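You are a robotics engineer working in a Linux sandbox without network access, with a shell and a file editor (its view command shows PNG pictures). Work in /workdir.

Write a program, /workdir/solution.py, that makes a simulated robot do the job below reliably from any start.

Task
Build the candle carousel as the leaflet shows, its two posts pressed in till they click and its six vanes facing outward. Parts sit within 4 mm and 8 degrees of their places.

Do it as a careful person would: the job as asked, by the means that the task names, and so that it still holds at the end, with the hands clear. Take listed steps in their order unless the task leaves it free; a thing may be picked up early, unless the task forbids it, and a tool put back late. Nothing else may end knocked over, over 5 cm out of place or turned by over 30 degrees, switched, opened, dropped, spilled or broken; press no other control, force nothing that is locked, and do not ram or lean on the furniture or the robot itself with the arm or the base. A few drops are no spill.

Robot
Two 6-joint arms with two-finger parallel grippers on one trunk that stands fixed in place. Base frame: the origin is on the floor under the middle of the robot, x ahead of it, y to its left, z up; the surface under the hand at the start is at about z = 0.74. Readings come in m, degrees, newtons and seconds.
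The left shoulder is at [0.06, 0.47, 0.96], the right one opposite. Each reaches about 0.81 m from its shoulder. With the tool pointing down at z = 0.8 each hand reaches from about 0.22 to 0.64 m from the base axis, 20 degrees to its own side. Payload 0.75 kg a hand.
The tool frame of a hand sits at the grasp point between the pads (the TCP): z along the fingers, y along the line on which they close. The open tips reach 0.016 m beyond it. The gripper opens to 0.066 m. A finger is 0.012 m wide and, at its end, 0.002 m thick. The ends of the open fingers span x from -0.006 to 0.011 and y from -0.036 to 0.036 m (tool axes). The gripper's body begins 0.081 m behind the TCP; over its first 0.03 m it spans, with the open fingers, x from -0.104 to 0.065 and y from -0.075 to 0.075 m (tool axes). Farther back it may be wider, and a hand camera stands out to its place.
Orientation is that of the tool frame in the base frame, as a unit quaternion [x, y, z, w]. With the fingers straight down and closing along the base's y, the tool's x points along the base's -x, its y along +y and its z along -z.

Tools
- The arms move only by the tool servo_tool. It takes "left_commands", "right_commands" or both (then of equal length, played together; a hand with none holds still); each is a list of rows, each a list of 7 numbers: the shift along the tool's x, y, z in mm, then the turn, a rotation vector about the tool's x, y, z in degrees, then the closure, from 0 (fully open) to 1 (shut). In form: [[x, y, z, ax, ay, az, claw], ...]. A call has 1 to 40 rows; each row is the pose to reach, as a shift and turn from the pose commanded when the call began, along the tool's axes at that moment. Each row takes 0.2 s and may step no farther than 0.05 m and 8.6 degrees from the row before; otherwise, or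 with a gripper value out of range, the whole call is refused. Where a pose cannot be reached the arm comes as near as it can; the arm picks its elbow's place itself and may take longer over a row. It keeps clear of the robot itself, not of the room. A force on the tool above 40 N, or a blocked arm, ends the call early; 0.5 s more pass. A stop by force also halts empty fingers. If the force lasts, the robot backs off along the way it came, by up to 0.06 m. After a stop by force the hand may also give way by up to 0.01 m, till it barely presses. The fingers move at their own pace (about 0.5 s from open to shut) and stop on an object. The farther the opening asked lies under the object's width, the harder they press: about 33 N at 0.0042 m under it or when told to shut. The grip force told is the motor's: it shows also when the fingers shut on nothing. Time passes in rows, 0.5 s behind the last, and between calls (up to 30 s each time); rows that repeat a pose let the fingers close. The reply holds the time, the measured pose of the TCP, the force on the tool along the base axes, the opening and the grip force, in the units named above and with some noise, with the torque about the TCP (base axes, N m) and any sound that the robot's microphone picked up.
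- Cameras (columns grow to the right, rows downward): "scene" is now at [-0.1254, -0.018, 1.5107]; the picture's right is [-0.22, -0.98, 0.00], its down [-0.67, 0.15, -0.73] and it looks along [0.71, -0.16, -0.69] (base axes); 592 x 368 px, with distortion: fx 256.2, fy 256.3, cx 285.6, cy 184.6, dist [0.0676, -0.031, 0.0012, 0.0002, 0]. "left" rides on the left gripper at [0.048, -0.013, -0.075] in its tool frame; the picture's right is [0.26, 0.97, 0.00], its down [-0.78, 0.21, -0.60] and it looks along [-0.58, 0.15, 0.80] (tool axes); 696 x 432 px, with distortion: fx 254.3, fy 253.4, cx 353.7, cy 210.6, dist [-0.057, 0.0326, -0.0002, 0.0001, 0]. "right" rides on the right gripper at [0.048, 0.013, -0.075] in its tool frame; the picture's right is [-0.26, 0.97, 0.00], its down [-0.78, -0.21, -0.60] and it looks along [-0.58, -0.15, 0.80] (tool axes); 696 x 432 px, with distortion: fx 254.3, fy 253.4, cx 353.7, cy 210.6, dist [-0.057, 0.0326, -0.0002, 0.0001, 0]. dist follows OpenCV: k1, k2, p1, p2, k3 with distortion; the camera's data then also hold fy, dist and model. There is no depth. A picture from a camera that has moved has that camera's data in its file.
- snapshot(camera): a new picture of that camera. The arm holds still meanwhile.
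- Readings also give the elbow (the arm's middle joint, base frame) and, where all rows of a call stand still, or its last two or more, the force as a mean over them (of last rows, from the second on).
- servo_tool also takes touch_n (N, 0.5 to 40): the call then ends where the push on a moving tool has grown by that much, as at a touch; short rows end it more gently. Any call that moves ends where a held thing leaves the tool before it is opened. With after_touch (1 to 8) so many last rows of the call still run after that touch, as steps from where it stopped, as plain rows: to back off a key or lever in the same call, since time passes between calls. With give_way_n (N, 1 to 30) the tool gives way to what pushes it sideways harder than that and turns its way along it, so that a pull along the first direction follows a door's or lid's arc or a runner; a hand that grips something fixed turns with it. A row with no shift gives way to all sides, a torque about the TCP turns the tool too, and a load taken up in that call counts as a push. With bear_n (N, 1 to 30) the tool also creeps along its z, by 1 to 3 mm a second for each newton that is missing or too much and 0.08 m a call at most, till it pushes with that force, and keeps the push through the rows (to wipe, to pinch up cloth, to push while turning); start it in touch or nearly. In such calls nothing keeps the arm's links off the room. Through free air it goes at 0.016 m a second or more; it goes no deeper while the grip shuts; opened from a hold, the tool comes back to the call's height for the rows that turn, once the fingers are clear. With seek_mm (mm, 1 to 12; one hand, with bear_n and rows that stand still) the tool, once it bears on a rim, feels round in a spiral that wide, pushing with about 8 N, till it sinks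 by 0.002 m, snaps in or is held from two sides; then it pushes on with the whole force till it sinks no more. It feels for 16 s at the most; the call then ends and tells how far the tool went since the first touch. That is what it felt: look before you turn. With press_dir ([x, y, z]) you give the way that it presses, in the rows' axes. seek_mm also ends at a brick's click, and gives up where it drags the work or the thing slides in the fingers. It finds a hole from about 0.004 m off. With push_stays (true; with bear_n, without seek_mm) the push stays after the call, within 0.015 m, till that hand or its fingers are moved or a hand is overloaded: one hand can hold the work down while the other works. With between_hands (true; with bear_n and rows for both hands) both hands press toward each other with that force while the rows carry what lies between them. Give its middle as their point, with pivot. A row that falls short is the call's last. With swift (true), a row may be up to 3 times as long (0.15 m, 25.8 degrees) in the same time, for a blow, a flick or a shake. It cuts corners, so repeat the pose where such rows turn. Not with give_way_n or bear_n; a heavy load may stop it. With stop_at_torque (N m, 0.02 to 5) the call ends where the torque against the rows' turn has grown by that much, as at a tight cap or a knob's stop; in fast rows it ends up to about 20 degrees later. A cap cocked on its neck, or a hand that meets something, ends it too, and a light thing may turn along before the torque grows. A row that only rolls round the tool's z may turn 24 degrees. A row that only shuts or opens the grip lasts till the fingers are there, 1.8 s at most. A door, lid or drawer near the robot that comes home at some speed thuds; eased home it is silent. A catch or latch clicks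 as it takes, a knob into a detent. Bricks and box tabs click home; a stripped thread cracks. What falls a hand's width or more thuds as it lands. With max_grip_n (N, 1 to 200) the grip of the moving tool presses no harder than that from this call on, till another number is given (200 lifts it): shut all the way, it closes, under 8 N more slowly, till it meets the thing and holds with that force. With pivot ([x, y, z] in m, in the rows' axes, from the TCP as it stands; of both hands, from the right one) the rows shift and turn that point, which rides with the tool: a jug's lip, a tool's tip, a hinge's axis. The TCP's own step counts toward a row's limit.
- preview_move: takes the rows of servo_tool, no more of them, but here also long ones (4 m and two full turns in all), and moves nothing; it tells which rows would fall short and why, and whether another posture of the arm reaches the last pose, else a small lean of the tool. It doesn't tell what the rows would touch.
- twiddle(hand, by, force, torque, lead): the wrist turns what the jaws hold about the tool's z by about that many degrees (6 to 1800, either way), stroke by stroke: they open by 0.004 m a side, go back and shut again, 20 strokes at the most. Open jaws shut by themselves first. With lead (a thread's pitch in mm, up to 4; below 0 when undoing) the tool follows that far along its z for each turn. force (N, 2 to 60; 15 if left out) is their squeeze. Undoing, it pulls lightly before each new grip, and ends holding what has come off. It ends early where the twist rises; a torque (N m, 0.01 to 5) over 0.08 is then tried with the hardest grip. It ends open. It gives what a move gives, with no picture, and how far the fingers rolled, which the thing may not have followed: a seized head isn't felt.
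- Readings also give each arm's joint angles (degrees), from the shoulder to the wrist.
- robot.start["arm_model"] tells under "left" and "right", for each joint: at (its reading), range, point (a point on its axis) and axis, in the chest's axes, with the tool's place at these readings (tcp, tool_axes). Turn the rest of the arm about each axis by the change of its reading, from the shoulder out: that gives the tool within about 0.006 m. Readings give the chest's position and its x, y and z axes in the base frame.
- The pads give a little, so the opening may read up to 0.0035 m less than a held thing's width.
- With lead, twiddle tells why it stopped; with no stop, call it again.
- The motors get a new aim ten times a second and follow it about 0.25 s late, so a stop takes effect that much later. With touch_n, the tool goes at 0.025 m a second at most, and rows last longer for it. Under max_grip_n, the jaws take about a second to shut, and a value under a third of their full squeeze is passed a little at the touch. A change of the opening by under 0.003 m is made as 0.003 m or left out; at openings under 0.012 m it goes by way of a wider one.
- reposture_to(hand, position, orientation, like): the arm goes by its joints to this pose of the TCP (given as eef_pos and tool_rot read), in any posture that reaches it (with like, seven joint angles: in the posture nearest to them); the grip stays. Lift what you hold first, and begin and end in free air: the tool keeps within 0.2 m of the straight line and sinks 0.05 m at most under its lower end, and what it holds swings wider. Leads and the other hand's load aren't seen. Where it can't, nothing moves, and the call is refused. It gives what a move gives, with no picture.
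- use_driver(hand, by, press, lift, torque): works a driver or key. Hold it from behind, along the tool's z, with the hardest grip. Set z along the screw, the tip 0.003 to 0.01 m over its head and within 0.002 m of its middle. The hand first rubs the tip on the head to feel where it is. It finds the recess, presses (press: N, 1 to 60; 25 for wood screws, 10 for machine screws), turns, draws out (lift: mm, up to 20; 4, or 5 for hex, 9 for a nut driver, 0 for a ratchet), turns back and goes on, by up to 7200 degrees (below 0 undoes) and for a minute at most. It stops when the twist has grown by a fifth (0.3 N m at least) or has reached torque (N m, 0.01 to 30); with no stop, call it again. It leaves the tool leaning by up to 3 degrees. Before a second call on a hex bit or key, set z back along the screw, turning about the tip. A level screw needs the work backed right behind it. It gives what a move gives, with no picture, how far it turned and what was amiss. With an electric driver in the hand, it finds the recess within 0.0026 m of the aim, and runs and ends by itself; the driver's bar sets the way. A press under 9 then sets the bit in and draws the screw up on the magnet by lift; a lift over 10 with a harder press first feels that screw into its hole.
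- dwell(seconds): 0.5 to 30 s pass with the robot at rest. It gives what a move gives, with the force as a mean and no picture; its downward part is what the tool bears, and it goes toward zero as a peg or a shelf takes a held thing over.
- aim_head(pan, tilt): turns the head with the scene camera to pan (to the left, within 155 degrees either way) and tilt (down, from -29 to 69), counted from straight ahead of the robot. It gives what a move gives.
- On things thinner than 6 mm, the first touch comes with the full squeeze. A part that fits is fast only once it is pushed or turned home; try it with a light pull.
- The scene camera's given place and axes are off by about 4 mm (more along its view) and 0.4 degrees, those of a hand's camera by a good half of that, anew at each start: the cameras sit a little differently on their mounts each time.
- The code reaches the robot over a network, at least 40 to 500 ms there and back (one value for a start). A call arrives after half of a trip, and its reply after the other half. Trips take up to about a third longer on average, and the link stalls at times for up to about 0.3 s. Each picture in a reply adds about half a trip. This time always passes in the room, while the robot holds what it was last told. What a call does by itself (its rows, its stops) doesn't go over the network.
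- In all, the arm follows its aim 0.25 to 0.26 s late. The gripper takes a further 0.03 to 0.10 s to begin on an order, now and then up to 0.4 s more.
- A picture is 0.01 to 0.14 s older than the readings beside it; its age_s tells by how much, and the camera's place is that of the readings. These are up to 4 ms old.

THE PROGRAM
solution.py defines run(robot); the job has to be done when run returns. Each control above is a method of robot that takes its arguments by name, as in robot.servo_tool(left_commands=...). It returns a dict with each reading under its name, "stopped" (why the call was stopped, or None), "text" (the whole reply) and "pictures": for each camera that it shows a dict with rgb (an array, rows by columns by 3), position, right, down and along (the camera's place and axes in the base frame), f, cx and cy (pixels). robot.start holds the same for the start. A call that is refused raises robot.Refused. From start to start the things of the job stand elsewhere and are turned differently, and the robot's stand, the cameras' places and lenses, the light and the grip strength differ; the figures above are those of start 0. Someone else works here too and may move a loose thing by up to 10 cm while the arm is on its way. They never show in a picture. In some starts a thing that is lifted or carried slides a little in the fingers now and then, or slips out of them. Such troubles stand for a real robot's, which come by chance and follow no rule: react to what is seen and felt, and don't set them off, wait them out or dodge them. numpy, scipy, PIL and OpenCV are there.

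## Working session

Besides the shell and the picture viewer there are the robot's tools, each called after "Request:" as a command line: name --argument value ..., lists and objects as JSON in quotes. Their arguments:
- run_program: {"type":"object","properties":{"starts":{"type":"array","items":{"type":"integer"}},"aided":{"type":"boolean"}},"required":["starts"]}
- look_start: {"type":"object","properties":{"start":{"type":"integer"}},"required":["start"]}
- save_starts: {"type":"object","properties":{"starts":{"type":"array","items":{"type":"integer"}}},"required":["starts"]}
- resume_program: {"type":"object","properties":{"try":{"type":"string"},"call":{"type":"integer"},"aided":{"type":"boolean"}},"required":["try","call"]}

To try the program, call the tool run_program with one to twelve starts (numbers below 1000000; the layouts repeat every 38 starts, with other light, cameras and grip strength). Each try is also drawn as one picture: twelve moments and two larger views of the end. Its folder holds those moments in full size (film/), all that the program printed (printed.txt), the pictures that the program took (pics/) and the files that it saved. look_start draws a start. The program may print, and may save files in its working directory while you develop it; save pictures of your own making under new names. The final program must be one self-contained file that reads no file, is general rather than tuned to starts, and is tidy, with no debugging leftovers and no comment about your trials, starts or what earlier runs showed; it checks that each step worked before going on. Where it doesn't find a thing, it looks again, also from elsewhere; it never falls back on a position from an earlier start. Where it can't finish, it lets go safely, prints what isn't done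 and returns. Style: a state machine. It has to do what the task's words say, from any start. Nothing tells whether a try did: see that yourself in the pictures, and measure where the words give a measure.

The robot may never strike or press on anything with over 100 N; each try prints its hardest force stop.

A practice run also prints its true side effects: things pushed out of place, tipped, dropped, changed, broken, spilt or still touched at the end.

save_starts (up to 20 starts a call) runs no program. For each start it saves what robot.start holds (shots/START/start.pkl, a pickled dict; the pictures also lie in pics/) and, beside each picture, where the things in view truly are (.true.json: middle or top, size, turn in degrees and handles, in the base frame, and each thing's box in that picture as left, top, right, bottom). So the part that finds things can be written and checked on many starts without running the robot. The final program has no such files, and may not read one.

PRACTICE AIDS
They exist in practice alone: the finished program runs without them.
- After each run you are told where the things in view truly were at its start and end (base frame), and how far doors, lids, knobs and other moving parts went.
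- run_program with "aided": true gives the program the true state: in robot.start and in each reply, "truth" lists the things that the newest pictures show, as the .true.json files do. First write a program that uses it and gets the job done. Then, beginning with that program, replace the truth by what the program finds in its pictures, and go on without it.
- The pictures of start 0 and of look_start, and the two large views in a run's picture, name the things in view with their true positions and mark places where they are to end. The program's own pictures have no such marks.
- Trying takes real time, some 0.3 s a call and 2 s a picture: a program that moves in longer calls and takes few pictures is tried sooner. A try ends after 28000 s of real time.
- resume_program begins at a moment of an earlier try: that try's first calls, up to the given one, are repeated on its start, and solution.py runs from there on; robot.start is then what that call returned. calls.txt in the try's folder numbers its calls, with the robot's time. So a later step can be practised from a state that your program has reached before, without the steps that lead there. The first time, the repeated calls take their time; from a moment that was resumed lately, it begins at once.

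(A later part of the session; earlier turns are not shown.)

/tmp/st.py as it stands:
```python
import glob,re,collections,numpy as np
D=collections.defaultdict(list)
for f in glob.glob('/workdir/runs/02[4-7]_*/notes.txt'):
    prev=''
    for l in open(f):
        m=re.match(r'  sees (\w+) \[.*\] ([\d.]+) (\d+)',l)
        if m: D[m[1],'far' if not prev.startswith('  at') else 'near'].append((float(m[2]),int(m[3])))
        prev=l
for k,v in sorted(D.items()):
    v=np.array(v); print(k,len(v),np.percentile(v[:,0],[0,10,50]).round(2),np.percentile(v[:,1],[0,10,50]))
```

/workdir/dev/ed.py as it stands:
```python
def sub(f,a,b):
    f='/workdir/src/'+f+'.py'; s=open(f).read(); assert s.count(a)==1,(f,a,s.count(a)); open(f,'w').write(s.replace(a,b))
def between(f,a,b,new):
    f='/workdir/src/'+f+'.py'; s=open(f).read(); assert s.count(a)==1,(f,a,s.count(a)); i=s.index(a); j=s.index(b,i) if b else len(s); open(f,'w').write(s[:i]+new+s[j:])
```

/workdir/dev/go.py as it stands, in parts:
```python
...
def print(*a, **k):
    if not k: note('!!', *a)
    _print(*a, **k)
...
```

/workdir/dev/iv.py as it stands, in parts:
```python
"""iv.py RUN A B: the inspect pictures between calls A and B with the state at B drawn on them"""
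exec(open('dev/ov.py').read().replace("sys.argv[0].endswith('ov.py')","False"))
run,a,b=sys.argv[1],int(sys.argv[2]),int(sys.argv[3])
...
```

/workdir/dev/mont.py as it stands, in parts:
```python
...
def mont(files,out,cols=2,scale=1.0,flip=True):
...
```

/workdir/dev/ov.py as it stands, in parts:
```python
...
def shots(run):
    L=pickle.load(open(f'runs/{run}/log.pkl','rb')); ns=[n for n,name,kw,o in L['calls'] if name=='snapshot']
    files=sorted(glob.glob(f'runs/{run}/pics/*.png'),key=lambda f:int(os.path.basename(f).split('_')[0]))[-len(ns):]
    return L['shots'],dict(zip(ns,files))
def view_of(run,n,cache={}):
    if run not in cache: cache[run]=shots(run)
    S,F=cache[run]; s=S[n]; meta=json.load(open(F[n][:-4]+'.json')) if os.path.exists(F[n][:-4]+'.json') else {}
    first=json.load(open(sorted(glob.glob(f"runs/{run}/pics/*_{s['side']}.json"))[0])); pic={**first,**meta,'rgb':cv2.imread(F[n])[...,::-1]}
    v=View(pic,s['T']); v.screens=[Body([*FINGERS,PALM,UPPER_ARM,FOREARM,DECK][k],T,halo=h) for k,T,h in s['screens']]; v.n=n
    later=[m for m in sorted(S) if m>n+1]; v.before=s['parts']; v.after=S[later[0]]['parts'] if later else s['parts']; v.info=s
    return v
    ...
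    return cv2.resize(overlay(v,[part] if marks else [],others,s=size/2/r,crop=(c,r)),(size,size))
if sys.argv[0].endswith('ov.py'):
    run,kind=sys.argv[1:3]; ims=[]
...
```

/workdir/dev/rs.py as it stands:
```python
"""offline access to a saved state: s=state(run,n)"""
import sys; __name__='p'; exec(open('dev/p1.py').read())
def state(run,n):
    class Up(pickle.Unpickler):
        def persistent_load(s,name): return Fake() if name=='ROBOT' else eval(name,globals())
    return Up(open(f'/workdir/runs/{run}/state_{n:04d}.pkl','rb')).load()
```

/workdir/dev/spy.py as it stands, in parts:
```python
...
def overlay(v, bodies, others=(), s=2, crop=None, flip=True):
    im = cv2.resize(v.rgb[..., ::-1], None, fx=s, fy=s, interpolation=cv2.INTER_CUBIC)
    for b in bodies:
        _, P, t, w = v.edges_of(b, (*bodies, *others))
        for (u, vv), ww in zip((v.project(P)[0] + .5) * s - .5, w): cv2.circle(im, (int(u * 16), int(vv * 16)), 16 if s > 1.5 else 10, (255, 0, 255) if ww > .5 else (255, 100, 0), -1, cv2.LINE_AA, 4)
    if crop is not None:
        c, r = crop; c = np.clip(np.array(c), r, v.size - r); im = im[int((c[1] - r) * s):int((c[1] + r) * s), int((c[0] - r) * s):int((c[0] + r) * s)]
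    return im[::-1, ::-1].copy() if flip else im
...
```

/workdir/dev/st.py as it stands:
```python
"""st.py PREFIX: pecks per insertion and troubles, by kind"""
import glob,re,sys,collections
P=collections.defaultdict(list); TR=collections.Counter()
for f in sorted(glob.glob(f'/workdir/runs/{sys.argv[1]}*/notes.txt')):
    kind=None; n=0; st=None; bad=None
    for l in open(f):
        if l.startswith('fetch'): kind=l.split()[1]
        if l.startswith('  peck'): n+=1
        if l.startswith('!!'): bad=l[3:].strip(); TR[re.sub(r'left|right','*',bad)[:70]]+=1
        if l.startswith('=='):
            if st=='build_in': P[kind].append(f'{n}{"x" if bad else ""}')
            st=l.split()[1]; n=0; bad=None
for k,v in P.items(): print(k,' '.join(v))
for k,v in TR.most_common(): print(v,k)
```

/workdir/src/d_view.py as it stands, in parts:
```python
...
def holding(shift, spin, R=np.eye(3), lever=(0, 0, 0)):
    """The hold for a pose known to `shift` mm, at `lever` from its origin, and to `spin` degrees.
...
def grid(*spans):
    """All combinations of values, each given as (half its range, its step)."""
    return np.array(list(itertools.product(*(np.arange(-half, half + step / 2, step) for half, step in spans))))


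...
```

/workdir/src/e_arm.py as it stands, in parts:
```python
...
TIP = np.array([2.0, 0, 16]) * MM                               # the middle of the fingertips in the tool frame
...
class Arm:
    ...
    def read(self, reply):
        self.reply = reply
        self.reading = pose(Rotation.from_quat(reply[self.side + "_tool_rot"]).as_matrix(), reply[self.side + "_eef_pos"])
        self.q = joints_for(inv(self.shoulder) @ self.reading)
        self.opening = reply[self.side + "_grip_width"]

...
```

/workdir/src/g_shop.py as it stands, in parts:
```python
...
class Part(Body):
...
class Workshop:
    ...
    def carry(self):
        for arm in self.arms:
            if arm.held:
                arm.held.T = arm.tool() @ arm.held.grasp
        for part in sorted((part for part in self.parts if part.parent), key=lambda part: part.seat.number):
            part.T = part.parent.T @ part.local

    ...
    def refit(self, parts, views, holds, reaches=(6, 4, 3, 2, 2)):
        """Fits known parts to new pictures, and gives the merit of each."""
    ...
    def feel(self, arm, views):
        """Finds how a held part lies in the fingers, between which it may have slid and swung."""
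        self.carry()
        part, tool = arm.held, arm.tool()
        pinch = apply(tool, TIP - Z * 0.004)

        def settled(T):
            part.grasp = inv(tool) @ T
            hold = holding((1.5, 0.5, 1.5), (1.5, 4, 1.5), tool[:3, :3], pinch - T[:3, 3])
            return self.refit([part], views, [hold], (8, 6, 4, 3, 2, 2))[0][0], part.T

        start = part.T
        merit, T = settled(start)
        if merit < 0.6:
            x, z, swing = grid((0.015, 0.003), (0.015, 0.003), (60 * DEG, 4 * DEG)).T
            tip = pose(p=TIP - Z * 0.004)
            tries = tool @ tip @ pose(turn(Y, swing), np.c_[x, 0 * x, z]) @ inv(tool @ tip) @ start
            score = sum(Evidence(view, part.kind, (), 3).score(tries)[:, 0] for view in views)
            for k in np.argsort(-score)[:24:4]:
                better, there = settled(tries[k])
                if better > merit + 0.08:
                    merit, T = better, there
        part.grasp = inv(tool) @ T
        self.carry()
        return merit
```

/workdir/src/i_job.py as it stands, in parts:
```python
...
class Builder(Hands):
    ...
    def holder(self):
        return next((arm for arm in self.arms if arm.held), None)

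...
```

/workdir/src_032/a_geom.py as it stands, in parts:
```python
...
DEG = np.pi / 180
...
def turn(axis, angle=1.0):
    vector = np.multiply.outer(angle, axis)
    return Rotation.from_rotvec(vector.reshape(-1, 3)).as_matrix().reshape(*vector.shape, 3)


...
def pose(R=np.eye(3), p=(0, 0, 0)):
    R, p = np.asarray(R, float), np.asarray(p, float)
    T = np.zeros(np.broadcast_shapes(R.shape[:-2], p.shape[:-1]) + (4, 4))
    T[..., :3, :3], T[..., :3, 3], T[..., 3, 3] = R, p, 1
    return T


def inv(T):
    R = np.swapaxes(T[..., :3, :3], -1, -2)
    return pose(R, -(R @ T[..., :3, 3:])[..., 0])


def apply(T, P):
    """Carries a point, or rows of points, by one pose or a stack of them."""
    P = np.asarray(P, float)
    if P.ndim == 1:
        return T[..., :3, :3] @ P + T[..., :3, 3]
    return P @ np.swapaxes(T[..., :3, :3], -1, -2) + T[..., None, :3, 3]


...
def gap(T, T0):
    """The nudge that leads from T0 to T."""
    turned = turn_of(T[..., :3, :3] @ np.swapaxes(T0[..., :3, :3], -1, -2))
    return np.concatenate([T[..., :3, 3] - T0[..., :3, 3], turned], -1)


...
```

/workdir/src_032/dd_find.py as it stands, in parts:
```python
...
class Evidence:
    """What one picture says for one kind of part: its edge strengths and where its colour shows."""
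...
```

```bash
cd /workdir; python dev/nv.py 032_start131 905 981 | cut -c1-1500; python dev/nv.py 032_start54 600 893 | sed 's/| above/\n above/g' | cut -c1-230
```

```text
#905 fetch: |fetch vane right 4.3 [6.2 -367.1 -5.8][50 2.6 27.4][-0.2 -0.6 -0.8] closed 1mm h0.86 h0.65 closed 11mm h0.80 | above [0.4 [0 -0.1 0.6 0.6 0 0.2][0.5 -4.4 -0.5][-1 -4 29.3] p[-0.7 0.8 3.3]^ p[-0.5 -0.1 -4] push[-0.8 -0.5 10.6][1 0.3 -1.6] push[-1 -0.8 9.7][-0.5 -0.5 -1.9] push[-1 -0.4 7.4][-1.3 -1.1 -1] push[-1 -0.3 1.3][-0.6 0.1 0.3] push[-1.1 -0.2 1.2][-0.4 0.5 0.5] | rests[-19.5 1.1 143.2] m 0.8 179  b[9.2 -14 -2.5] | seat[0.1 1.1 2 1.2 0.9 0.7]
#981 fetch:

#600 fetch: |fetch bridge right 2 [110.2 -225.2 11.9][0 1.4 3][0 0.7 -0.7] closed 23mm h0.74 | lean [0.6 -2.6] [[-128.0, 69.0, 194], [105.0, 152.0, 143]] 
 above [0 [0.7 -0.1 -0.9 -0.7 0.1 0.6][-2.6 -2.8 1][0.6 -2.5 -89.8] p[0.9 -0.1 3.8]^ p[0.7 -0.3 -3.3] 
 above [0.9 [0 -0.2 0.3 0 0.1 0][-2.6 -2.8 1][0.1 0.1 -29.3][0.1 0.1 -179.1] p[-0.2 1.1 3.8]^ p[2.2 1.2 1.2] 
 above [4.1 [-0.1 0 -0.1 -0.4 -1.2 0.1][-2.6 -2.7 1][0.1 0.1 -29.3][0.1 0.1 -179.1] p[0.3 -1 5.1]^ p[-0.7 1.9 1.6] 
 above [-1.5 [-0.1 0 0.3 0 -0.1 -0.1][-2.6 -2.6 1][0.1 0.1 -29.3][0.1 0.1 -179.1] p[0.2 -0.4 5.5]^ p[1.1 -0.3 6.3] 
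 above [1.3 [0.1 -0.1 0.1 0 -0.4 -0.1][-2.6 -2.6 1][0 0 -29.3][0.1 0 -179.1]
!! build_in: something is in the right hand's way
#666 mend: h0.78 | lean [0.9 -2.9] [[-119.0, 77.0, 280], [107.0, 151.0, 144]] 
 above [-0.4 [0.4 0.2 -0.1 0 0.2 -0.2][-3.3 -3.4 1.4][0.9 -3 -83.6] p[2.1 1.6 11.1]^ p[0.1 0.5 4.6]^ p[0.6 0.6 1.4] 
 above [-0.5 [-0.1 0 -0.1 0.1 -0.2 0][-3.4 -3.4 1.4][0.9 -2.9 -87.2] p[0.7 -0.2 6.3]^ p[-0.9 2.4 1.5] 
 above [-2.9 [-0.2 0 0.1 0 -0.1 0.1][-3.4 -3.5 1.5][0.9 -3 -87.4] p[-1.5 -2.3 5.3]^ p[0.8 1.3 8.7]^ p[0.1 0.8 1.4] 
 above [-2.1 [0.1 0.1 -0.1 0.1 0 -0.2][-3.4 -3.4 1.5][0.9 -2.9 -87.8] p[0.3 1.7 7.7]^ p[-0.6 0.2 5.2]^ p[3.9 0.8 3.1] 
 above [1.6 [0 -0.2 -0.2 -0.1 -0.1 0.4][-3.4 -3.5 1.5][0.9 -2.9 -86.9] p[0.8 -1.9 1.8]^ p[-1.2 -0.9 1.8]^ p[0.9 -0.2 2.2]
!! build_in: a bridge does not find its way in
#740 mend: h0.80 h0.79 closed 23mm h0.81 | lean [1.1 -2.5] [[-91.0, -133.0, 283], [-156.0, -1.0, 179]] 
 above [0.1 [0.1 -0.1 0.1 -0.1 0.1 0.2][-3.2 -3.3 1.4][0.9 -2.5 -89] p[0.5 -0.8 3.6]^ p[1.9 -0.6 1.7] 
 above [1.8 [-0.1 -0.1 -0.2 0 -0.1 0.1][-3.2 -3.2 1.5][0.9 -2.5 -91] p[-0.8 -0.4 5.4]^ p[-0.7 -0.8 1.7] 
 above [-0.6 [0.1 0 0.1 0 0 0.1][-3.2 -3.1 1.4][0.9 -2.5 -94.2] p[0 0.9 5.7]^ p[4.2 -1 2.4] 
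 above [6 [0 0.1 0.1 -0.3 0 0.1][-3.2 -3.1 1.4][1 -2.5 -93.8] p[1.4 1.4 4]^ p[0.1 -1.3 6.7]^ p[1.5 -1.5 1.7] 
 above [2.2 [0 0 0 0 0 0][-3.2 -3.2 1.5][1 -2.6 -91.7] p[-1.9 0.7 3.8]^ p[0.4 -1 5.3]^ p[0.5 -1.4 1.6]
!! build_in: a bridge does not find its way in
#821 mend: h0.83 | lean [-0.1 0] [[-85.0, -134.0, 280], [-194.0, 21.0, 183]] 
 above [1.1 [0 0 0.1 -0.2 0 0.2][-3.2 -3.2 1.6][-0.1 -0.1 -87.6] p[0.2 1.5 5.3]^ p[1 -0.7 6.7]^ p[1.7 0.7 -6.2] 
 above [-0.5 [0 0 0 -0.1 0.1 0.1][-3.4 -3.1 1.3][0 0 -29.1][0.1 0 -178.8] p[1.9 0.2 5]^ p[-1.4 0.9 1.8]^ p[-0.1 -0.7 0.2] 
 above [2.1 [0 0 0 -0.2 -0.1 0][-3.4 -3.2 1.2][0 0 -29.1][0.1 0 -178.9] p[-2.6 2.3 5]^ p[-0.4 0.9 4.3]^ p[1.6 -3.4 -0.2] 
 above [2 [2.1 -0.1 -0.2 0 2.9 0.2][-3.1 -3.3 1.4][0 0 -28.9][0.1 0 -178.7] p[-0.5 -0.1 6]^ p[0.3 0.7 6.4] 
 above [0.1 [-0.7 0 1 0.1 0.2 -0.2][-3 -3.6 1.3][0.1 0 -29.1][0.1 0 -178.8] p[0.6 -0.1 -2.3] coax[1.1 0.2 -9.5] | rests[-1.9 -4.6 122.8] m 0.8 145  b[-2.5 -4.5 0.9] | seat[0.6 -0.2 0.1 0.1 0.8 0.1]
#893 fetch:
```

```bash
cd /workdir; python - <<'E'
import cv2
im=cv2.imread('runs/032_start131/film.png'); print(im.shape); h=im.shape[0]
cv2.imwrite('pics/m.png',im[int(h*0.55):])
E
```

```text
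(1000, 1280, 3)
```

View /workdir/pics/m.png

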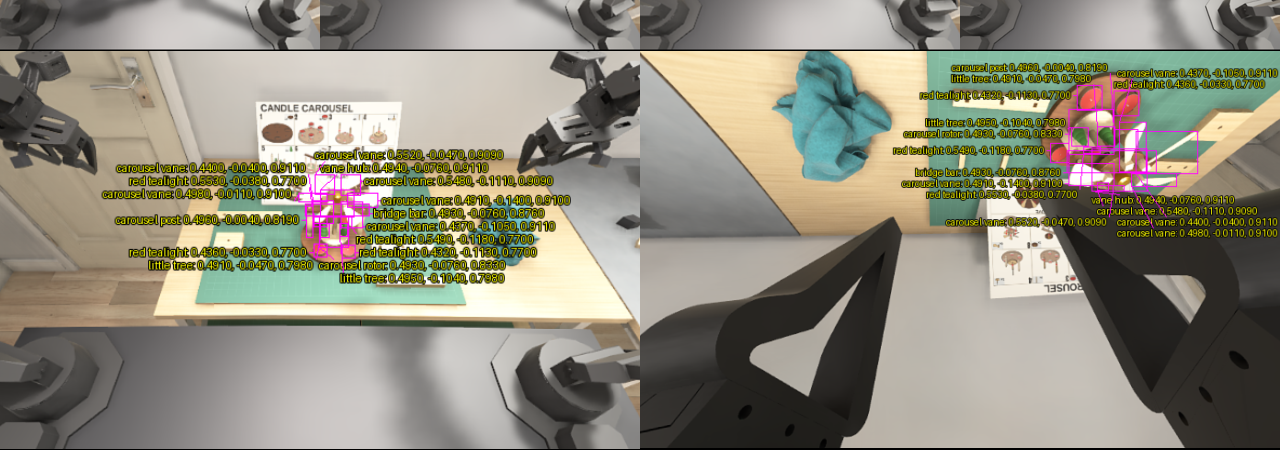

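```bash
cd /workdir; python dev/nv.py 032_start61 809 1007 | sed 's/| above/\n above/g' | cut -c1-330;  python dev/nv.py 032_start61 714 760 | sed 's/| above/\n above/g' | cut -c1-400; python dev/st.py 032; python dev/st.py 031 | head -8
```

```text
#809 fetch: |fetch bridge right 0.9 [109.9 -225.2 12.1][0 -25 2.4][0 0 -1] closed 23mm h0.82 | lean [3.2 1.1] [[-116.0, 132.0, 245], [88.0, 258.0, 166]] 
 above [0.5 [0.2 0.2 -0.5 -0.9 0.1 0][7.3 6.6 -1.6][3 0.9 88.1] p[-0.3 0.1 4.2]^ p[0.2 0 -3.8] 
 above [0.3 [0 0.3 -0.1 -0.3 0 -0.1][7.7 6.5 -1.8][-0.1 0 27.7][0 0 -61.7] p[-0.3 0.8 5.3]^ p[-0.8 -0.4 3.4] 
 above [-1.5 [-0.2 0.3 -1.6 0.2 -3.4 -0.6][7.9 6.5 -1.6][0 0.1 28][0 -0.1 -61.5] p[-0.8 -0.1 1.9]^ p[-0.5 0 6] 
 above [-0.9 [0.2 0 -1.5 0.6 -2.6 -0.3][7.9 6.5 -1.6][0 0 27.9][0 -0.1 -61.5] p[-1.2 0.1 2.4]^ p[-0.6 -0.9 1.6]^ p[0.2 1 1.4] 
 above [-0.1 [-0.1 -0.1 0.3 0 -0.1 0][7.9 6.3 -1.5][0 0.1 28.1][-0.1 -0.1 -61.4] p[-0.6 0.1 3.1]^ p[1.3 0.2 0] 
 above [0.5 [0.3 0 -0.8 0.1 -0.8 0.2][8 6.4 -1.5][0 0 28][-0.1 -0.1 -61.4] p[1.7 0.6 12.8]^ p[2.2 1.1 8.5]^ p[1.6 2.3 1.3] 
 above [1.5 [0.1 -0.2 -0.7 0.1 -1.3 0.2][7.9 6.5 -1.6][0 0 27.9][0 -0.1 -61.5] p[-0.1 0.3 0.9]^ p[-0.7 -0.8 3.6] 
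 above [-0.6 [-0.4 0 -1.5 0 -3.2 -0.1][7.9 6.5 -1.5][0 0.1 28.1][-0.1 -0.1 -61.4] p[2.4 -0.4 13.7]^ p[0.7 0.2 11.5]^
!! build_in: something is in the right hand's way
#909 mend: h0.40 | lean [1.8 2.4] [[-83.0, 128.0, 198], [89.0, 257.0, 166]]
!! build_in: a bridge cannot be made out in the fingers
#929 mend: h0.40 | lean [1.6 2.4] [[-95.0, 133.0, 157], [59.0, 203.0, 197]]
!! build_in: a bridge cannot be made out in the fingers
#946 mend: h0.40 h0.42 closed 0
!! deliver: the fingers missed a bridge
#972 mend: h0.40 h0.31
!! deliver: a bridge cannot be made out in the fingers
#980 mend: h0.32
#984 examine: h0.24
!! examine: a bridge had to be left on the mat
#995 mend:
#997 seek: | admit bridge 1 [-140.6 161.1 0] [0 0 1] | found [-140.6 161.1 0] [0 0 1] [-142 159.3 25.7]
#1007 fetch:

#714 fetch: |fetch tree left 4.7 [100.4 165 9.2][1 -3.7 37.8][0.3 -0.7 -0.6] closed 12mm h0.75 
 above [-3.3 [0.4 -0.7 -2 0.4 1.8 -0.5][7.1 6.7 -1.5][2.4 0.1 150.7] p[-0.1 1.4 3.2]^ p[0.6 1.2 2.5]^ p[-1.2 -0.3 -1.5] coax[-1.4 -0.9 -4.8] push[-0.7 -1.2 1.4][-0.5 5.7 0.5] | rests[-20.9 13.9 29.9] m 0.4 183  b[7.1 6.6 -1.4] | seat[1 0.8 4.8 3.4 -1.8 -122.8]
!! build_in: a tree does not sit in its place
#757 mend:
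#760 fetch:
tealight 2 2 19 3 3 3 2 11 2 0x 6x 11 11 6 2 3 20x 2 3 5 6 5 6 3 3 3 3 8 8x 5 12 3 3 3 5 3 2 3 17x 3 3 4 2 5 2
post 4 3 18x 5 2 2 5 6 9 3 3 5 14 3 2 9 8 3 3 5 2
rotor 3 3 3 3 2 3 2 3 2 2
tree 3 3 18 3 11 3 6x 8 2 6 10 17 3 3 3x 2 6 6 4 3 2 5x 5
bridge 16 9 10 8 8x 14x 12x 12 10 18x 0x 0x 16x 13x 6 9 6x 9 9
hub 2 14x 2 3 3 3 3 2 2 2 3
vane 4 5 2 2 8 2 3 3 2 2 10 4 3 3 2 7 9 5 3 3 0x 4x 0x 9 3 3 5 2x 2 3 2 5 7 3 3 3 2 3 6 3 3 2 3 3 6 2 2 6 2 5 2 3 3 3 7 16x 7 2 11 2 13x 2 12
9 The carousel is built.
9 mend: the * arm was stopped: out of reach
5 build_in: something is in the * hand's way
5 deliver: the fingers missed a vane
4 inspect: a tree did not stay where it was put
4 build_in: a bridge does not find its way in
3 fetch: a vane escaped the fingers
2 build_in: a tealight sticks on its way in
2 fetch: a vane is not where it was
2 build_in: the * arm was stopped: out of reach
2 click: a post did not click
2 build_in: a tree does not sit in its place
2 build_in: a bridge cannot be made out in the fingers
2 build_in: the * arm is at the end of its reach
1 set_down: a post did not stay where it was put
1 build_in: a post does not find its way in
1 build_in: a hub does not find its way in
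1 build_in: the * arm was stopped: stopped in row 7 (* hand): the held t
1 mend: a tealight slipped from the fingers
1 build_in: a tealight does not find its way in
1 build_in: the place for a vane has moved
1 click: the * arm was stopped: stopped in row 4 (* hand): the force on 
1 deliver: the fingers missed a bridge
1 deliver: a bridge cannot be made out in the fingers
1 examine: a bridge had to be * on the mat
1 build_in: a vane does not find its way in
1 fetch: a tree cannot be made out in the fingers
1 fetch: the * arm was stopped: out of reach
tealight 2 3 2 3 6 6 3x 2 3 2 3 2x 8 3 11 9 3 11 3 6 12 3 3 3 15 2 3 3 14 3 5 3 6 6 3 3 10 3 5 5 6 6
post 10 3 2 14 8 18x 17x 3 2 3 3 10 3 5 3 8 7 20x 12 3 3 3 8
rotor 3 9 3 2 0x 8 2 3 3 6 6
tree 2 2 3 2 3 2 5 6 2 3 7 2 4 3 7 3 3 12 8
bridge 23 6 31x 6x 7 6x 37x 29x 36x 32x 5 6 28x 27x 5 31x 28x 7 23 33x 31x 32x 32x 29x 20x 33
hub 17x 20x 15x 18x 17 2 17x 20x 3 3 8 3 6 18x 19x 16x 16x 3 3
vane 3 3 2 2 2 2 3 2 3 3 6 6 0x 3 2 3 2 2 3 14 2 6 3 2 3 2 2 3 2 6 3 2 11 2 2 2 3 2 3 5x 5x 8 16 3 2 5 3 2 3 3 3 3 2 2
24 make_way: no hand reaches a vane
```

```bash
cd /workdir; cat > /tmp/t.py <<'E'
exec(open('dev/ov.py').read().replace("sys.argv[0].endswith('ov.py')","False"))
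run='032_start61'; S=shots(run)[0]; ns=[n for n in sorted(S) if 898<n<932]; print([(n,S[n]['side'][0]) for n in ns]); ims=[]
for n in ns[:1]+ns[-7:]:
    v=view_of(run,n); p=[Part(k,T) for k,T in v.after if k=='bridge']
    im=overlay(v,p,s=0.75); cv2.putText(im,str(n),(3,14),0,.5,(255,0,255)); ims.append(im)
mont(ims,'pics/m.png',3)
E
OMP_NUM_THREADS=1 python /tmp/t.py 2>&1 | tail -5 | cut -c1-300
```

```text
[(900, 'l'), (901, 'r'), (914, 'r'), (918, 'l'), (921, 'l'), (928, 'l'), (929, 'r')]
```

View /workdir/pics/m.png

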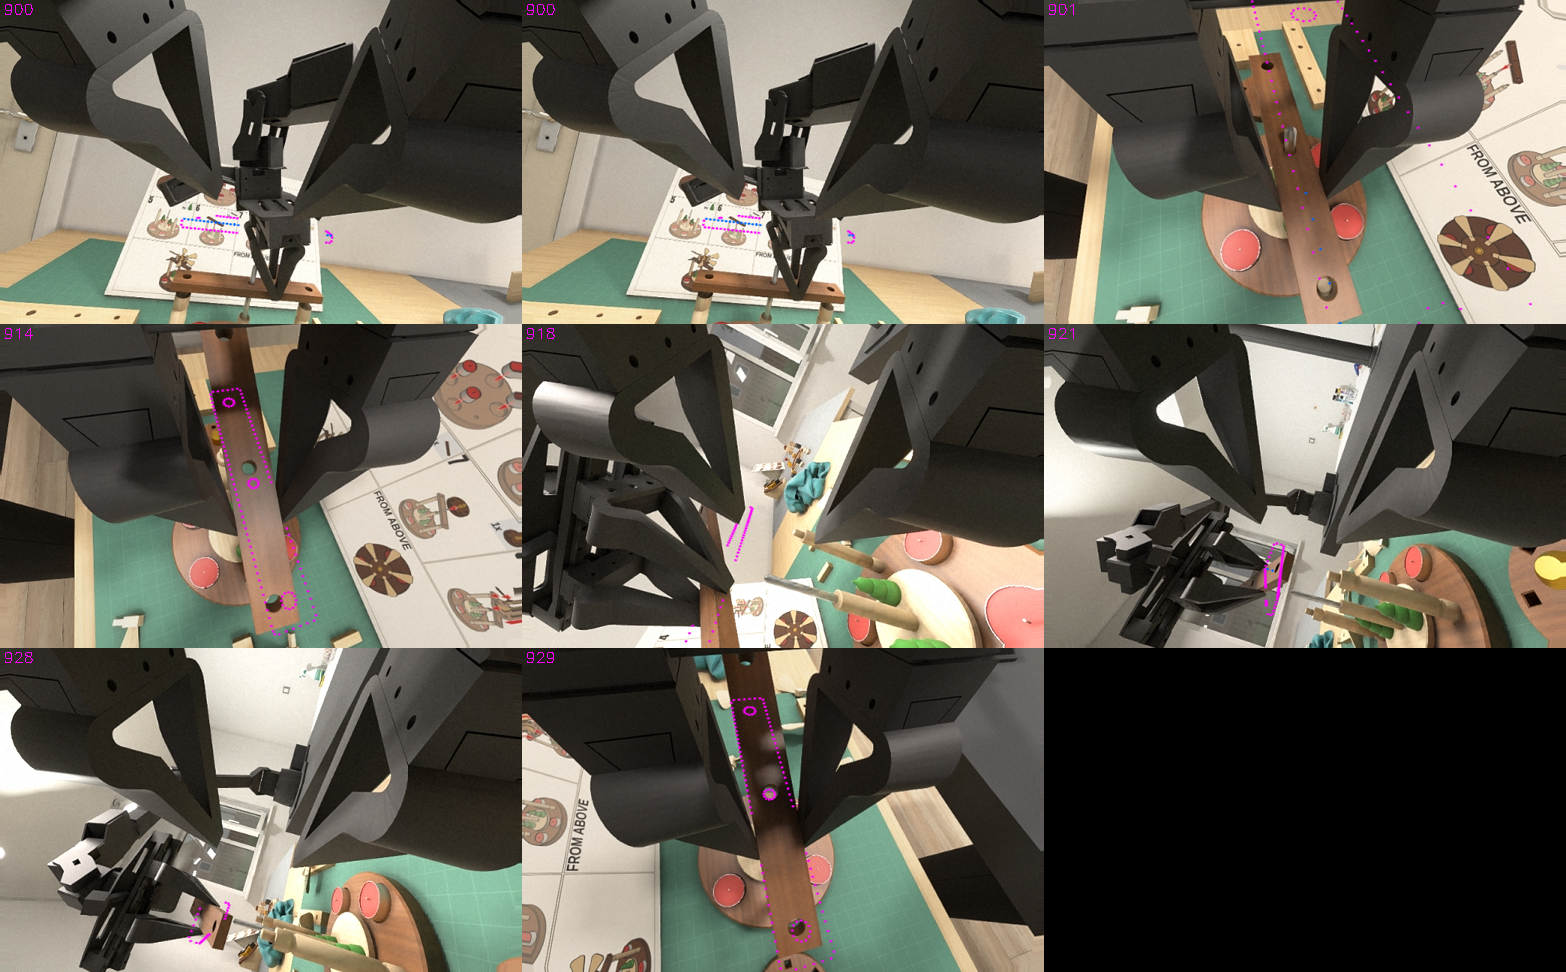

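```bash
cd /workdir; cat > /tmp/t.py <<'E'
exec(open('dev/ov.py').read().replace("sys.argv[0].endswith('ov.py')","False"))
run='032_start61'; s=state(run,909); v=view_of(run,914); arm=s.holder(); part=arm.held; arm.q=v.info['q']; s.carry()
tool=arm.tool(); start=part.T.copy(); views=[v]; pinch=apply(tool,TIP-Z*0.004)
def settled(T):
    part.grasp=inv(tool)@T
    hold=holding((1.5,0.5,1.5),(1.5,4,1.5),tool[:3,:3],pinch-T[:3,3])
    return s.refit([part],views,[hold],(8,6,4,3,2,2))[0],part.T
tip=pose(p=TIP-Z*0.004)
rel=lambda T: (gap(inv(tool@tip)@T@inv(start)@tool@tip,np.eye(4))/U).round(1)
x,z,swing=grid((0.015,0.003),(0.015,0.003),(60*DEG,4*DEG)).T
tries=tool@tip@pose(turn(Y,swing),np.c_[x,0*x,z])@inv(tool@tip)@start
score=Evidence(v,'bridge',(),3).score(tries)[:,0]
for k in np.argsort(-score)[:24:4]: m,T=settled(tries[k]); print(score[k].round(2),rel(tries[k]),np.round(m,2),rel(T))
print()
for k in np.flatnonzero((abs(x)<1e-4)&(abs(z)<1e-4)&(abs(swing)<0.6)): m,T=settled(tries[k]); print(score[k].round(2),rel(tries[k]),np.round(m,2),rel(T))
E
OMP_NUM_THREADS=1 python /tmp/t.py 2>&1 | tail -30 | cut -c1-200; sed -n 112,181p src/dd_find.py
```

```text
0.75 [  6.   0.   6.   0. -32.   0.] [  0.39 119.  ] [-0.9 -0.  -0.8 -0.8  0.3  1.7]
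0.7 [  3.   0.  -3.   0. -28.   0.] [  0.41 119.  ] [-1.2 -0.1 -1.2 -1.1  0.5  1.6]
0.7 [  3.   0.   3.   0. -28.   0.] [  0.39 119.  ] [-1.5 -0.1 -1.6 -1.3  0.8  1.6]
0.69 [  0.   0.   0.   0. -28.   0.] [  0.42 118.  ] [-1.4 -0.1 -2.  -1.4  1.   1.6]
0.68 [  0.   0.   3.   0. -28.   0.] [  0.44 118.  ] [-1.4 -0.1 -2.4 -1.5  1.3  1.6]
0.68 [  9.   0.   6.   0. -32.   0.] [  0.43 118.  ] [-1.  -0.1 -3.1 -1.7  1.7  1.5]

0.68 [  0.   0.   0.   0. -32.   0.] [  0.43 118.  ] [-1.  -0.1 -3.3 -1.8  1.9  1.5]
0.69 [  0.   0.   0.   0. -28.   0.] [  0.44 118.  ] [-0.8 -0.1 -3.6 -1.9  2.   1.5]
0.64 [  0.   0.   0.   0. -24.   0.] [  0.44 118.  ] [-0.7 -0.1 -3.7 -1.9  2.1  1.5]
0.64 [  0.   0.   0.   0. -20.   0.] [  0.45 118.  ] [-0.7 -0.1 -3.8 -1.9  2.1  1.5]
0.55 [  0.   0.   0.   0. -16.   0.] [  0.44 118.  ] [-0.7 -0.1 -3.8 -2.   2.1  1.5]
0.51 [  0.   0.   0.   0. -12.   0.] [  0.44 118.  ] [-0.7 -0.1 -3.8 -2.   2.2  1.5]
0.47 [ 0.  0.  0.  0. -8.  0.] [  0.44 118.  ] [-0.7 -0.1 -3.8 -2.   2.2  1.5]
0.46 [ 0.  0.  0.  0. -4.  0.] [  0.44 118.  ] [-0.7 -0.1 -3.8 -2.   2.2  1.5]
0.51 [ 0.  0.  0.  0. -0. -0.] [  0.44 118.  ] [-0.7 -0.1 -3.8 -2.1  2.2  1.5]
0.51 [ 0.  0.  0. -0.  4. -0.] [  0.44 118.  ] [-0.7 -0.1 -3.8 -2.1  2.2  1.5]
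0.52 [ 0.  0.  0. -0.  8. -0.] [  0.45 118.  ] [-0.7 -0.1 -3.8 -2.1  2.2  1.5]
0.49 [ 0.  0.  0. -0. 12. -0.] [  0.44 118.  ] [-0.7 -0.1 -3.8 -2.1  2.2  1.5]
0.53 [ 0.  0.  0. -0. 16. -0.] [  0.44 118.  ] [-0.7 -0.1 -3.8 -2.1  2.2  1.5]
0.51 [ 0.  0. -0. -0. 20. -0.] [  0.44 118.  ] [-0.7 -0.1 -3.8 -2.1  2.2  1.5]
0.5 [ 0.  0. -0. -0. 24. -0.] [  0.44 118.  ] [-0.7 -0.1 -3.8 -2.1  2.2  1.5]
0.52 [ 0.  0. -0. -0. 28. -0.] [  0.44 118.  ] [-0.7 -0.1 -3.8 -2.1  2.1  1.5]
0.53 [ 0.  0. -0. -0. 32. -0.] [  0.44 118.  ] [-0.7 -0.1 -3.8 -2.1  2.2  1.5]
    return np.unique(np.round(tops / 0.003)) * 0.003


def witnesses(views, spot, bodies, most):
    """The numbers of the nearest views that show a spot."""
    seeing = [i for i, view in enumerate(views) if view.project(spot)[1] > 0.04
              and view.at(view.free, view.project(spot)[0], False) and view.shows(spot[None], bodies)[0]]
    return sorted(seeing, key=lambda i: norm(views[i].T[:3, 3] - spot))[:most]


def guesses(kind, views, spots, bodies, shelves):
    """Poses of a kind of part near some spots that fit the pictures roughly, the best first."""
    shape, R = SHAPES[kind], attitudes(kind)
    lowest = (shape.corners @ R[:, 2].T).min(0)
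    resting = pose(R, -R @ shape.middle * [1, 1, 0] - np.outer(lowest, Z))
    shifts = grid((0.0175, 0.005), (0.0175, 0.005), (0, 1))
    rough, fine = (functools.cache(lambda i, slack=slack: Evidence(views[i], kind, bodies, slack)) for slack in (3, 1))
    found = []
    for spot in spots:
        seeing = witnesses(views, spot + Z * 0.02, bodies, 4)
        for floor in floors(spot, shape.radius, shelves) if seeing else ():
            around = spot + grid((0.028, 0.004), (0.028, 0.004), (0.012, 0.006)) + Z * (floor + 0.015)
            if np.mean([rough(i).colour(around) for i in seeing], 0).max() < 0.5:
                continue
            T = shifted(resting, spot + Z * floor)
            score = np.zeros((len(T), len(shifts)))
            for n, i in enumerate(seeing):
                score += rough(i).score(T, shifts)
                if n < len(seeing) - 1:
                    best = np.argsort(-score.max(1))[:max(len(T) // 3, 30)]
                    T, score = T[best], score[best]
            order = np.argsort(-score.max(1))
            leaders = np.unique(np.rint(angle(T[order, :3, 2], Z) / (15 * DEG)), return_index=True)[1]  # of each tilt
            for k in order[sorted({0, 1, 2, *np.sort(leaders)[:3]})]:
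                found.append((score[k].max() / (len(seeing) + 0.1), shifted(T[k], shifts[score[k].argmax()]), seeing))
    rough.cache_clear()
    chance = np.random.default_rng(0)
    better = []
    for _, T, seeing in sorted(found, key=lambda guess: -guess[0])[:24 + len(found) // 10]:
        for spread in (1.0, 0.7, 0.5, 0.3):
            tries = chance.normal(size=(40, 6)) * spread * np.r_[[0.003] * 3, [0.004 / shape.radius] * 3]
            tries = nudged(T @ pose(p=shape.middle), tries * (np.arange(40) > 0)[:, None]) @ pose(p=-shape.middle)
            score = sum(fine(i).score(tries)[:, 0] for i in seeing) / (len(seeing) + 0.1)
            T = tries[np.argmax(score)]
        better.append((score.max(), T))
    return sorted(better, key=lambda guess: -guess[0])


def verdict(part, views, bodies):
    """How well a part's edges and colour show where it is thought to be, from 0 to 1; and on how many points."""
    share, count = agreement(views, part, bodies)
    (low, high), cores = COLOURS[part.kind][0], apply(part.T, np.array(COLOURS[part.kind][1]) * MM)
    matches = []
    for view in views:
        uv = view.project(cores)[0]
        u, v = np.rint(uv[view.at(view.free, uv, False) & view.shows(cores, bodies)]).astype(int).T
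        tint = tint_of(view.soft[v, u])
        matches += list(np.all((tint > low) & (tint < high), -1))
    return share * (0.6 + 0.4 * (np.mean(matches) if matches else 0.7)), count


def distinct(kind, guessed, most):
    """The first of the guessed poses that differ from all before them."""
    kept = []
    for _, T in guessed:
        cores = apply(T, np.array(COLOURS[kind][1]) * MM if kind in ("vane", "post") else SHAPES[kind].middle[None])
        if len(kept) < most and all(norm(cores - other).max() > 0.006 or abs(T[:3, 2] @ T0[:3, 2]) < 0.95
                                    or T[2, 2] * T0[2, 2] < -0.1 for T0, other in kept):
            kept.append((T, cores))
    return [T for T, _ in kept]
```

```bash
cd /workdir; cat > /tmp/e.py <<'E'
exec(open('/workdir/dev/ed.py').read())
sub('g_shop','''            part.grasp = inv(tool) @ T
            hold = holding((1.5, 0.5''','''            part.T = T
            hold = holding((1.5, 0.5''')
E
python /tmp/e.py; sed -i 's/part.grasp=inv(tool)@T/part.T=T/' /tmp/t.py; OMP_NUM_THREADS=1 python /tmp/t.py 2>&1 | head -9 | cut -c1-200; grep -h -E "^  holds 0\.[0-5]" runs/03[12]*/notes.txt | wc -l; grep -h -E "^  holds" runs/03[12]*/notes.txt | wc -l;  grep -h -E "^  (above|peck|push|  coax)" runs/03[12]*/notes.txt | grep -E "\] 0\.[0-5][0-9]* \[" | wc -l;  grep -h -E "^  (above|push|  coax)" runs/03[12]*/notes.txt | wc -l
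```

```text
0.75 [  6.   0.   6.   0. -32.   0.] [  0.49 113.  ] [  5.2  -0.4   4.8   0.2 -29.5   0. ]
0.7 [  3.   0.  -3.   0. -28.   0.] [  0.77 115.  ] [  1.5   0.2  -2.    0.  -23.6   1.7]
0.7 [  3.   0.   3.   0. -28.   0.] [  0.68 114.  ] [  2.2  -0.1   0.8  -0.4 -24.8   1.2]
0.69 [  0.   0.   0.   0. -28.   0.] [  0.73 113.  ] [  1.3   0.1  -1.5  -0.3 -23.4   1.5]
0.68 [  0.   0.   3.   0. -28.   0.] [  0.7 114. ] [  1.6  -0.1   0.1  -0.6 -23.9   1.3]
0.68 [  9.   0.   6.   0. -32.   0.] [  0.43 115.  ] [  8.7   0.2   4.6   0.2 -29.9  -0.1]

0.68 [  0.   0.   0.   0. -32.   0.] [  0.5 105. ] [ -0.1  -0.3  -0.4  -0.1 -28.4   0.2]
0.69 [  0.   0.   0.   0. -28.   0.] [  0.73 113.  ] [  1.3   0.1  -1.5  -0.3 -23.4   1.5]
17
629
6
1630
```

```bash
cd /workdir; cat > /tmp/e.py <<'E'
exec(open('/workdir/dev/ed.py').read())
sub('g_shop','''            score = sum(Evidence(view, part.kind, (), 3).score(tries)[:, 0] for view in views)
            for k in np.argsort(-score)[:24:4]:
                better, there = settled(tries[k])
                if better > merit + 0.08:
                    merit, T = better, there
''','''            score = np.mean([Evidence(view, part.kind, (), 3).score(tries)[:, 0] for view in views], 0)
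            for k in np.argsort(5 * np.hypot(x, z) - score)[:24:3]:
                better, there = settled(tries[k])
                if better > max(merit + 0.08, 0.55):
                    merit, T = settled(there)
''')
E
python /tmp/e.py; cat > /tmp/t.py <<'E'
import glob,re
for f in sorted(glob.glob('runs/03[12]*/notes.txt')):
    kind=None; st=None; n=0; g=''; out=[]; bad=''
    for l in open(f):
        if l.startswith('fetch'): kind=l.split()[1]
        if kind!='bridge': continue
        if l.startswith('  holds') and '[' in l: g=re.sub(r'\s+',' ',''.join(re.findall(r'\[[^\]]*\]',l))); g=re.sub(r'(\.\d)\d',r'\1',g)
        if l.startswith('  peck'): n+=1
        if l.startswith('!!'): bad=l.split(':')[-1].strip()[-14:]
        if l.startswith('=='):
            if st=='build_in' and not (out and out[-1].startswith(g[:6]) and '031' in f): out.append(f'{g} {n} {bad}')
            st=l.split()[1]; n=0; bad=''
    print(f[5:-10],' | '.join(out)[:250])
E
python /tmp/t.py
```

```text
031_start102 [ 0. -0.7 2.4][-0. 0. -1.] 23 
031_start107 [-0.1 1.5 3.1][-0. 0.2 -0.9] 6 
031_start47 
031_start50 [0.0 1.8 3.7][-0. 0.7 -0.7] 31 ind its way in | [-0.0 24.1 1.0][-0. -0.7 -0.7] 7 
031_start67 [ -0.3 -23.2 3.8][ 0. 0.7 -0.7] 6 ght hand's way | [ -0.1 -22.0 4.6][-0. 0.7 -0.6] 37 ind its way in | [ 0.3 22.6 1.9][-0. -0.7 -0.7 ] 29 ind its way in | [ 0.5 22.6 1.8 ][ 0. -0.7 -0.7] 36 ind its way in | [0.5 3.4 4.2][ 0.0 0.8 -0.5 ] 5 
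031_start76 [-0.1 -0.2 2.0][-0. 0.2 -0.9] 6 
031_start78 [0.1 0.6 2.7 ][ 0. 0.7 -0.7] 28 ind its way in | [0.2 0.8 2.3][ 0.0 0.7 -0.7] 27 ind its way in | [-0.0 24.2 3.0][ 0. -0.5 -0.8] 5 
031_start81 [0.0 2.3 4.0][-0. 0.7 -0.7] 31 ind its way in | [0.1 2.3 3.8][-0.0 0.7 -0.7] 28 ind its way in | [-0. 24.0 1.2][ 0. -0.5 -0.8] 7 
031_start93 [-0.2 1.7 2.9][-0. 0.4 -0.8] 23 
031_start95 [0.1 1.1 3.9][ 0.0 0.5 -0.8] 33 ind its way in | [0.2 1.4 3.5][ 0.0 0.4 -0.8] 31 ind its way in | [0.1 1.3 3.5][ 0.0 0.4 -0.8] 32 ind its way in | [ 0.6 21.8 1.4][-0. -0.8 -0.5 ] 32 ind its way in | [-0.1 3.2 3.0][-0.0 0.5 -0.8] 29 ind its way in | [
032_start131 [ -0.0 -24.2 3.4][ 0. 0.2 -0.9] 16 
032_start145 [ 0.4 -0.4 2.7][-0. 0.2 -0.9] 9 
032_start39 [-0.2 0.3 4.2][-0. 0.5 -0.8] 10 
032_start48 [ -0.0 -24.6 3.3][-0.0 -0.0 -1. ] 8 
032_start54 [-0.1 0.4 2.1][ 0.0 0.7 -0.7] 8 ght hand's way | [-0.4 0.6 1.7][ 0.0 0.6 -0.7] 14 ind its way in | [ 0.0 23.1 0.9][-0.0 -0.7 -0.7 ] 12 ind its way in | [ 0.0 23.1 1.1 ][-0.0 -0.7 -0.7 ] 12 
032_start59 [ -0.2 -24.6 1.2][ 0. 0.2 -0.9] 10 
032_start61 [ 0.3 -25.8 1.7][ 0. 0.0 -1. ] 18 ght hand's way | [ 0.3 -28.0 0.3][ 0.0 -0.2 -0.9] 0 in the fingers | [ 0.3 -28.0 -0.1][ 0.0 -0.2 -0.9] 0 in the fingers | [ -0.4 -24.4 2.4][-0. -0.2 -0.9] 16 ind its way in | [ -0.4 -24.1 2.4][-0. -0.2 -0.9] 13 ind i
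032_start62 [-0.0 2.4 4.9][ 0.0 0.7 -0.7] 9 
032_start71 [0.3 1.4 2.4][ 0. 0.7 -0.7] 6 ght hand's way | [-0.0 0.1 2.1][-0.0 0.6 -0.7] 9 
032_start72 [-0.2 0.6 2.3 ][-0.0 0.2 -0.9] 9 
```

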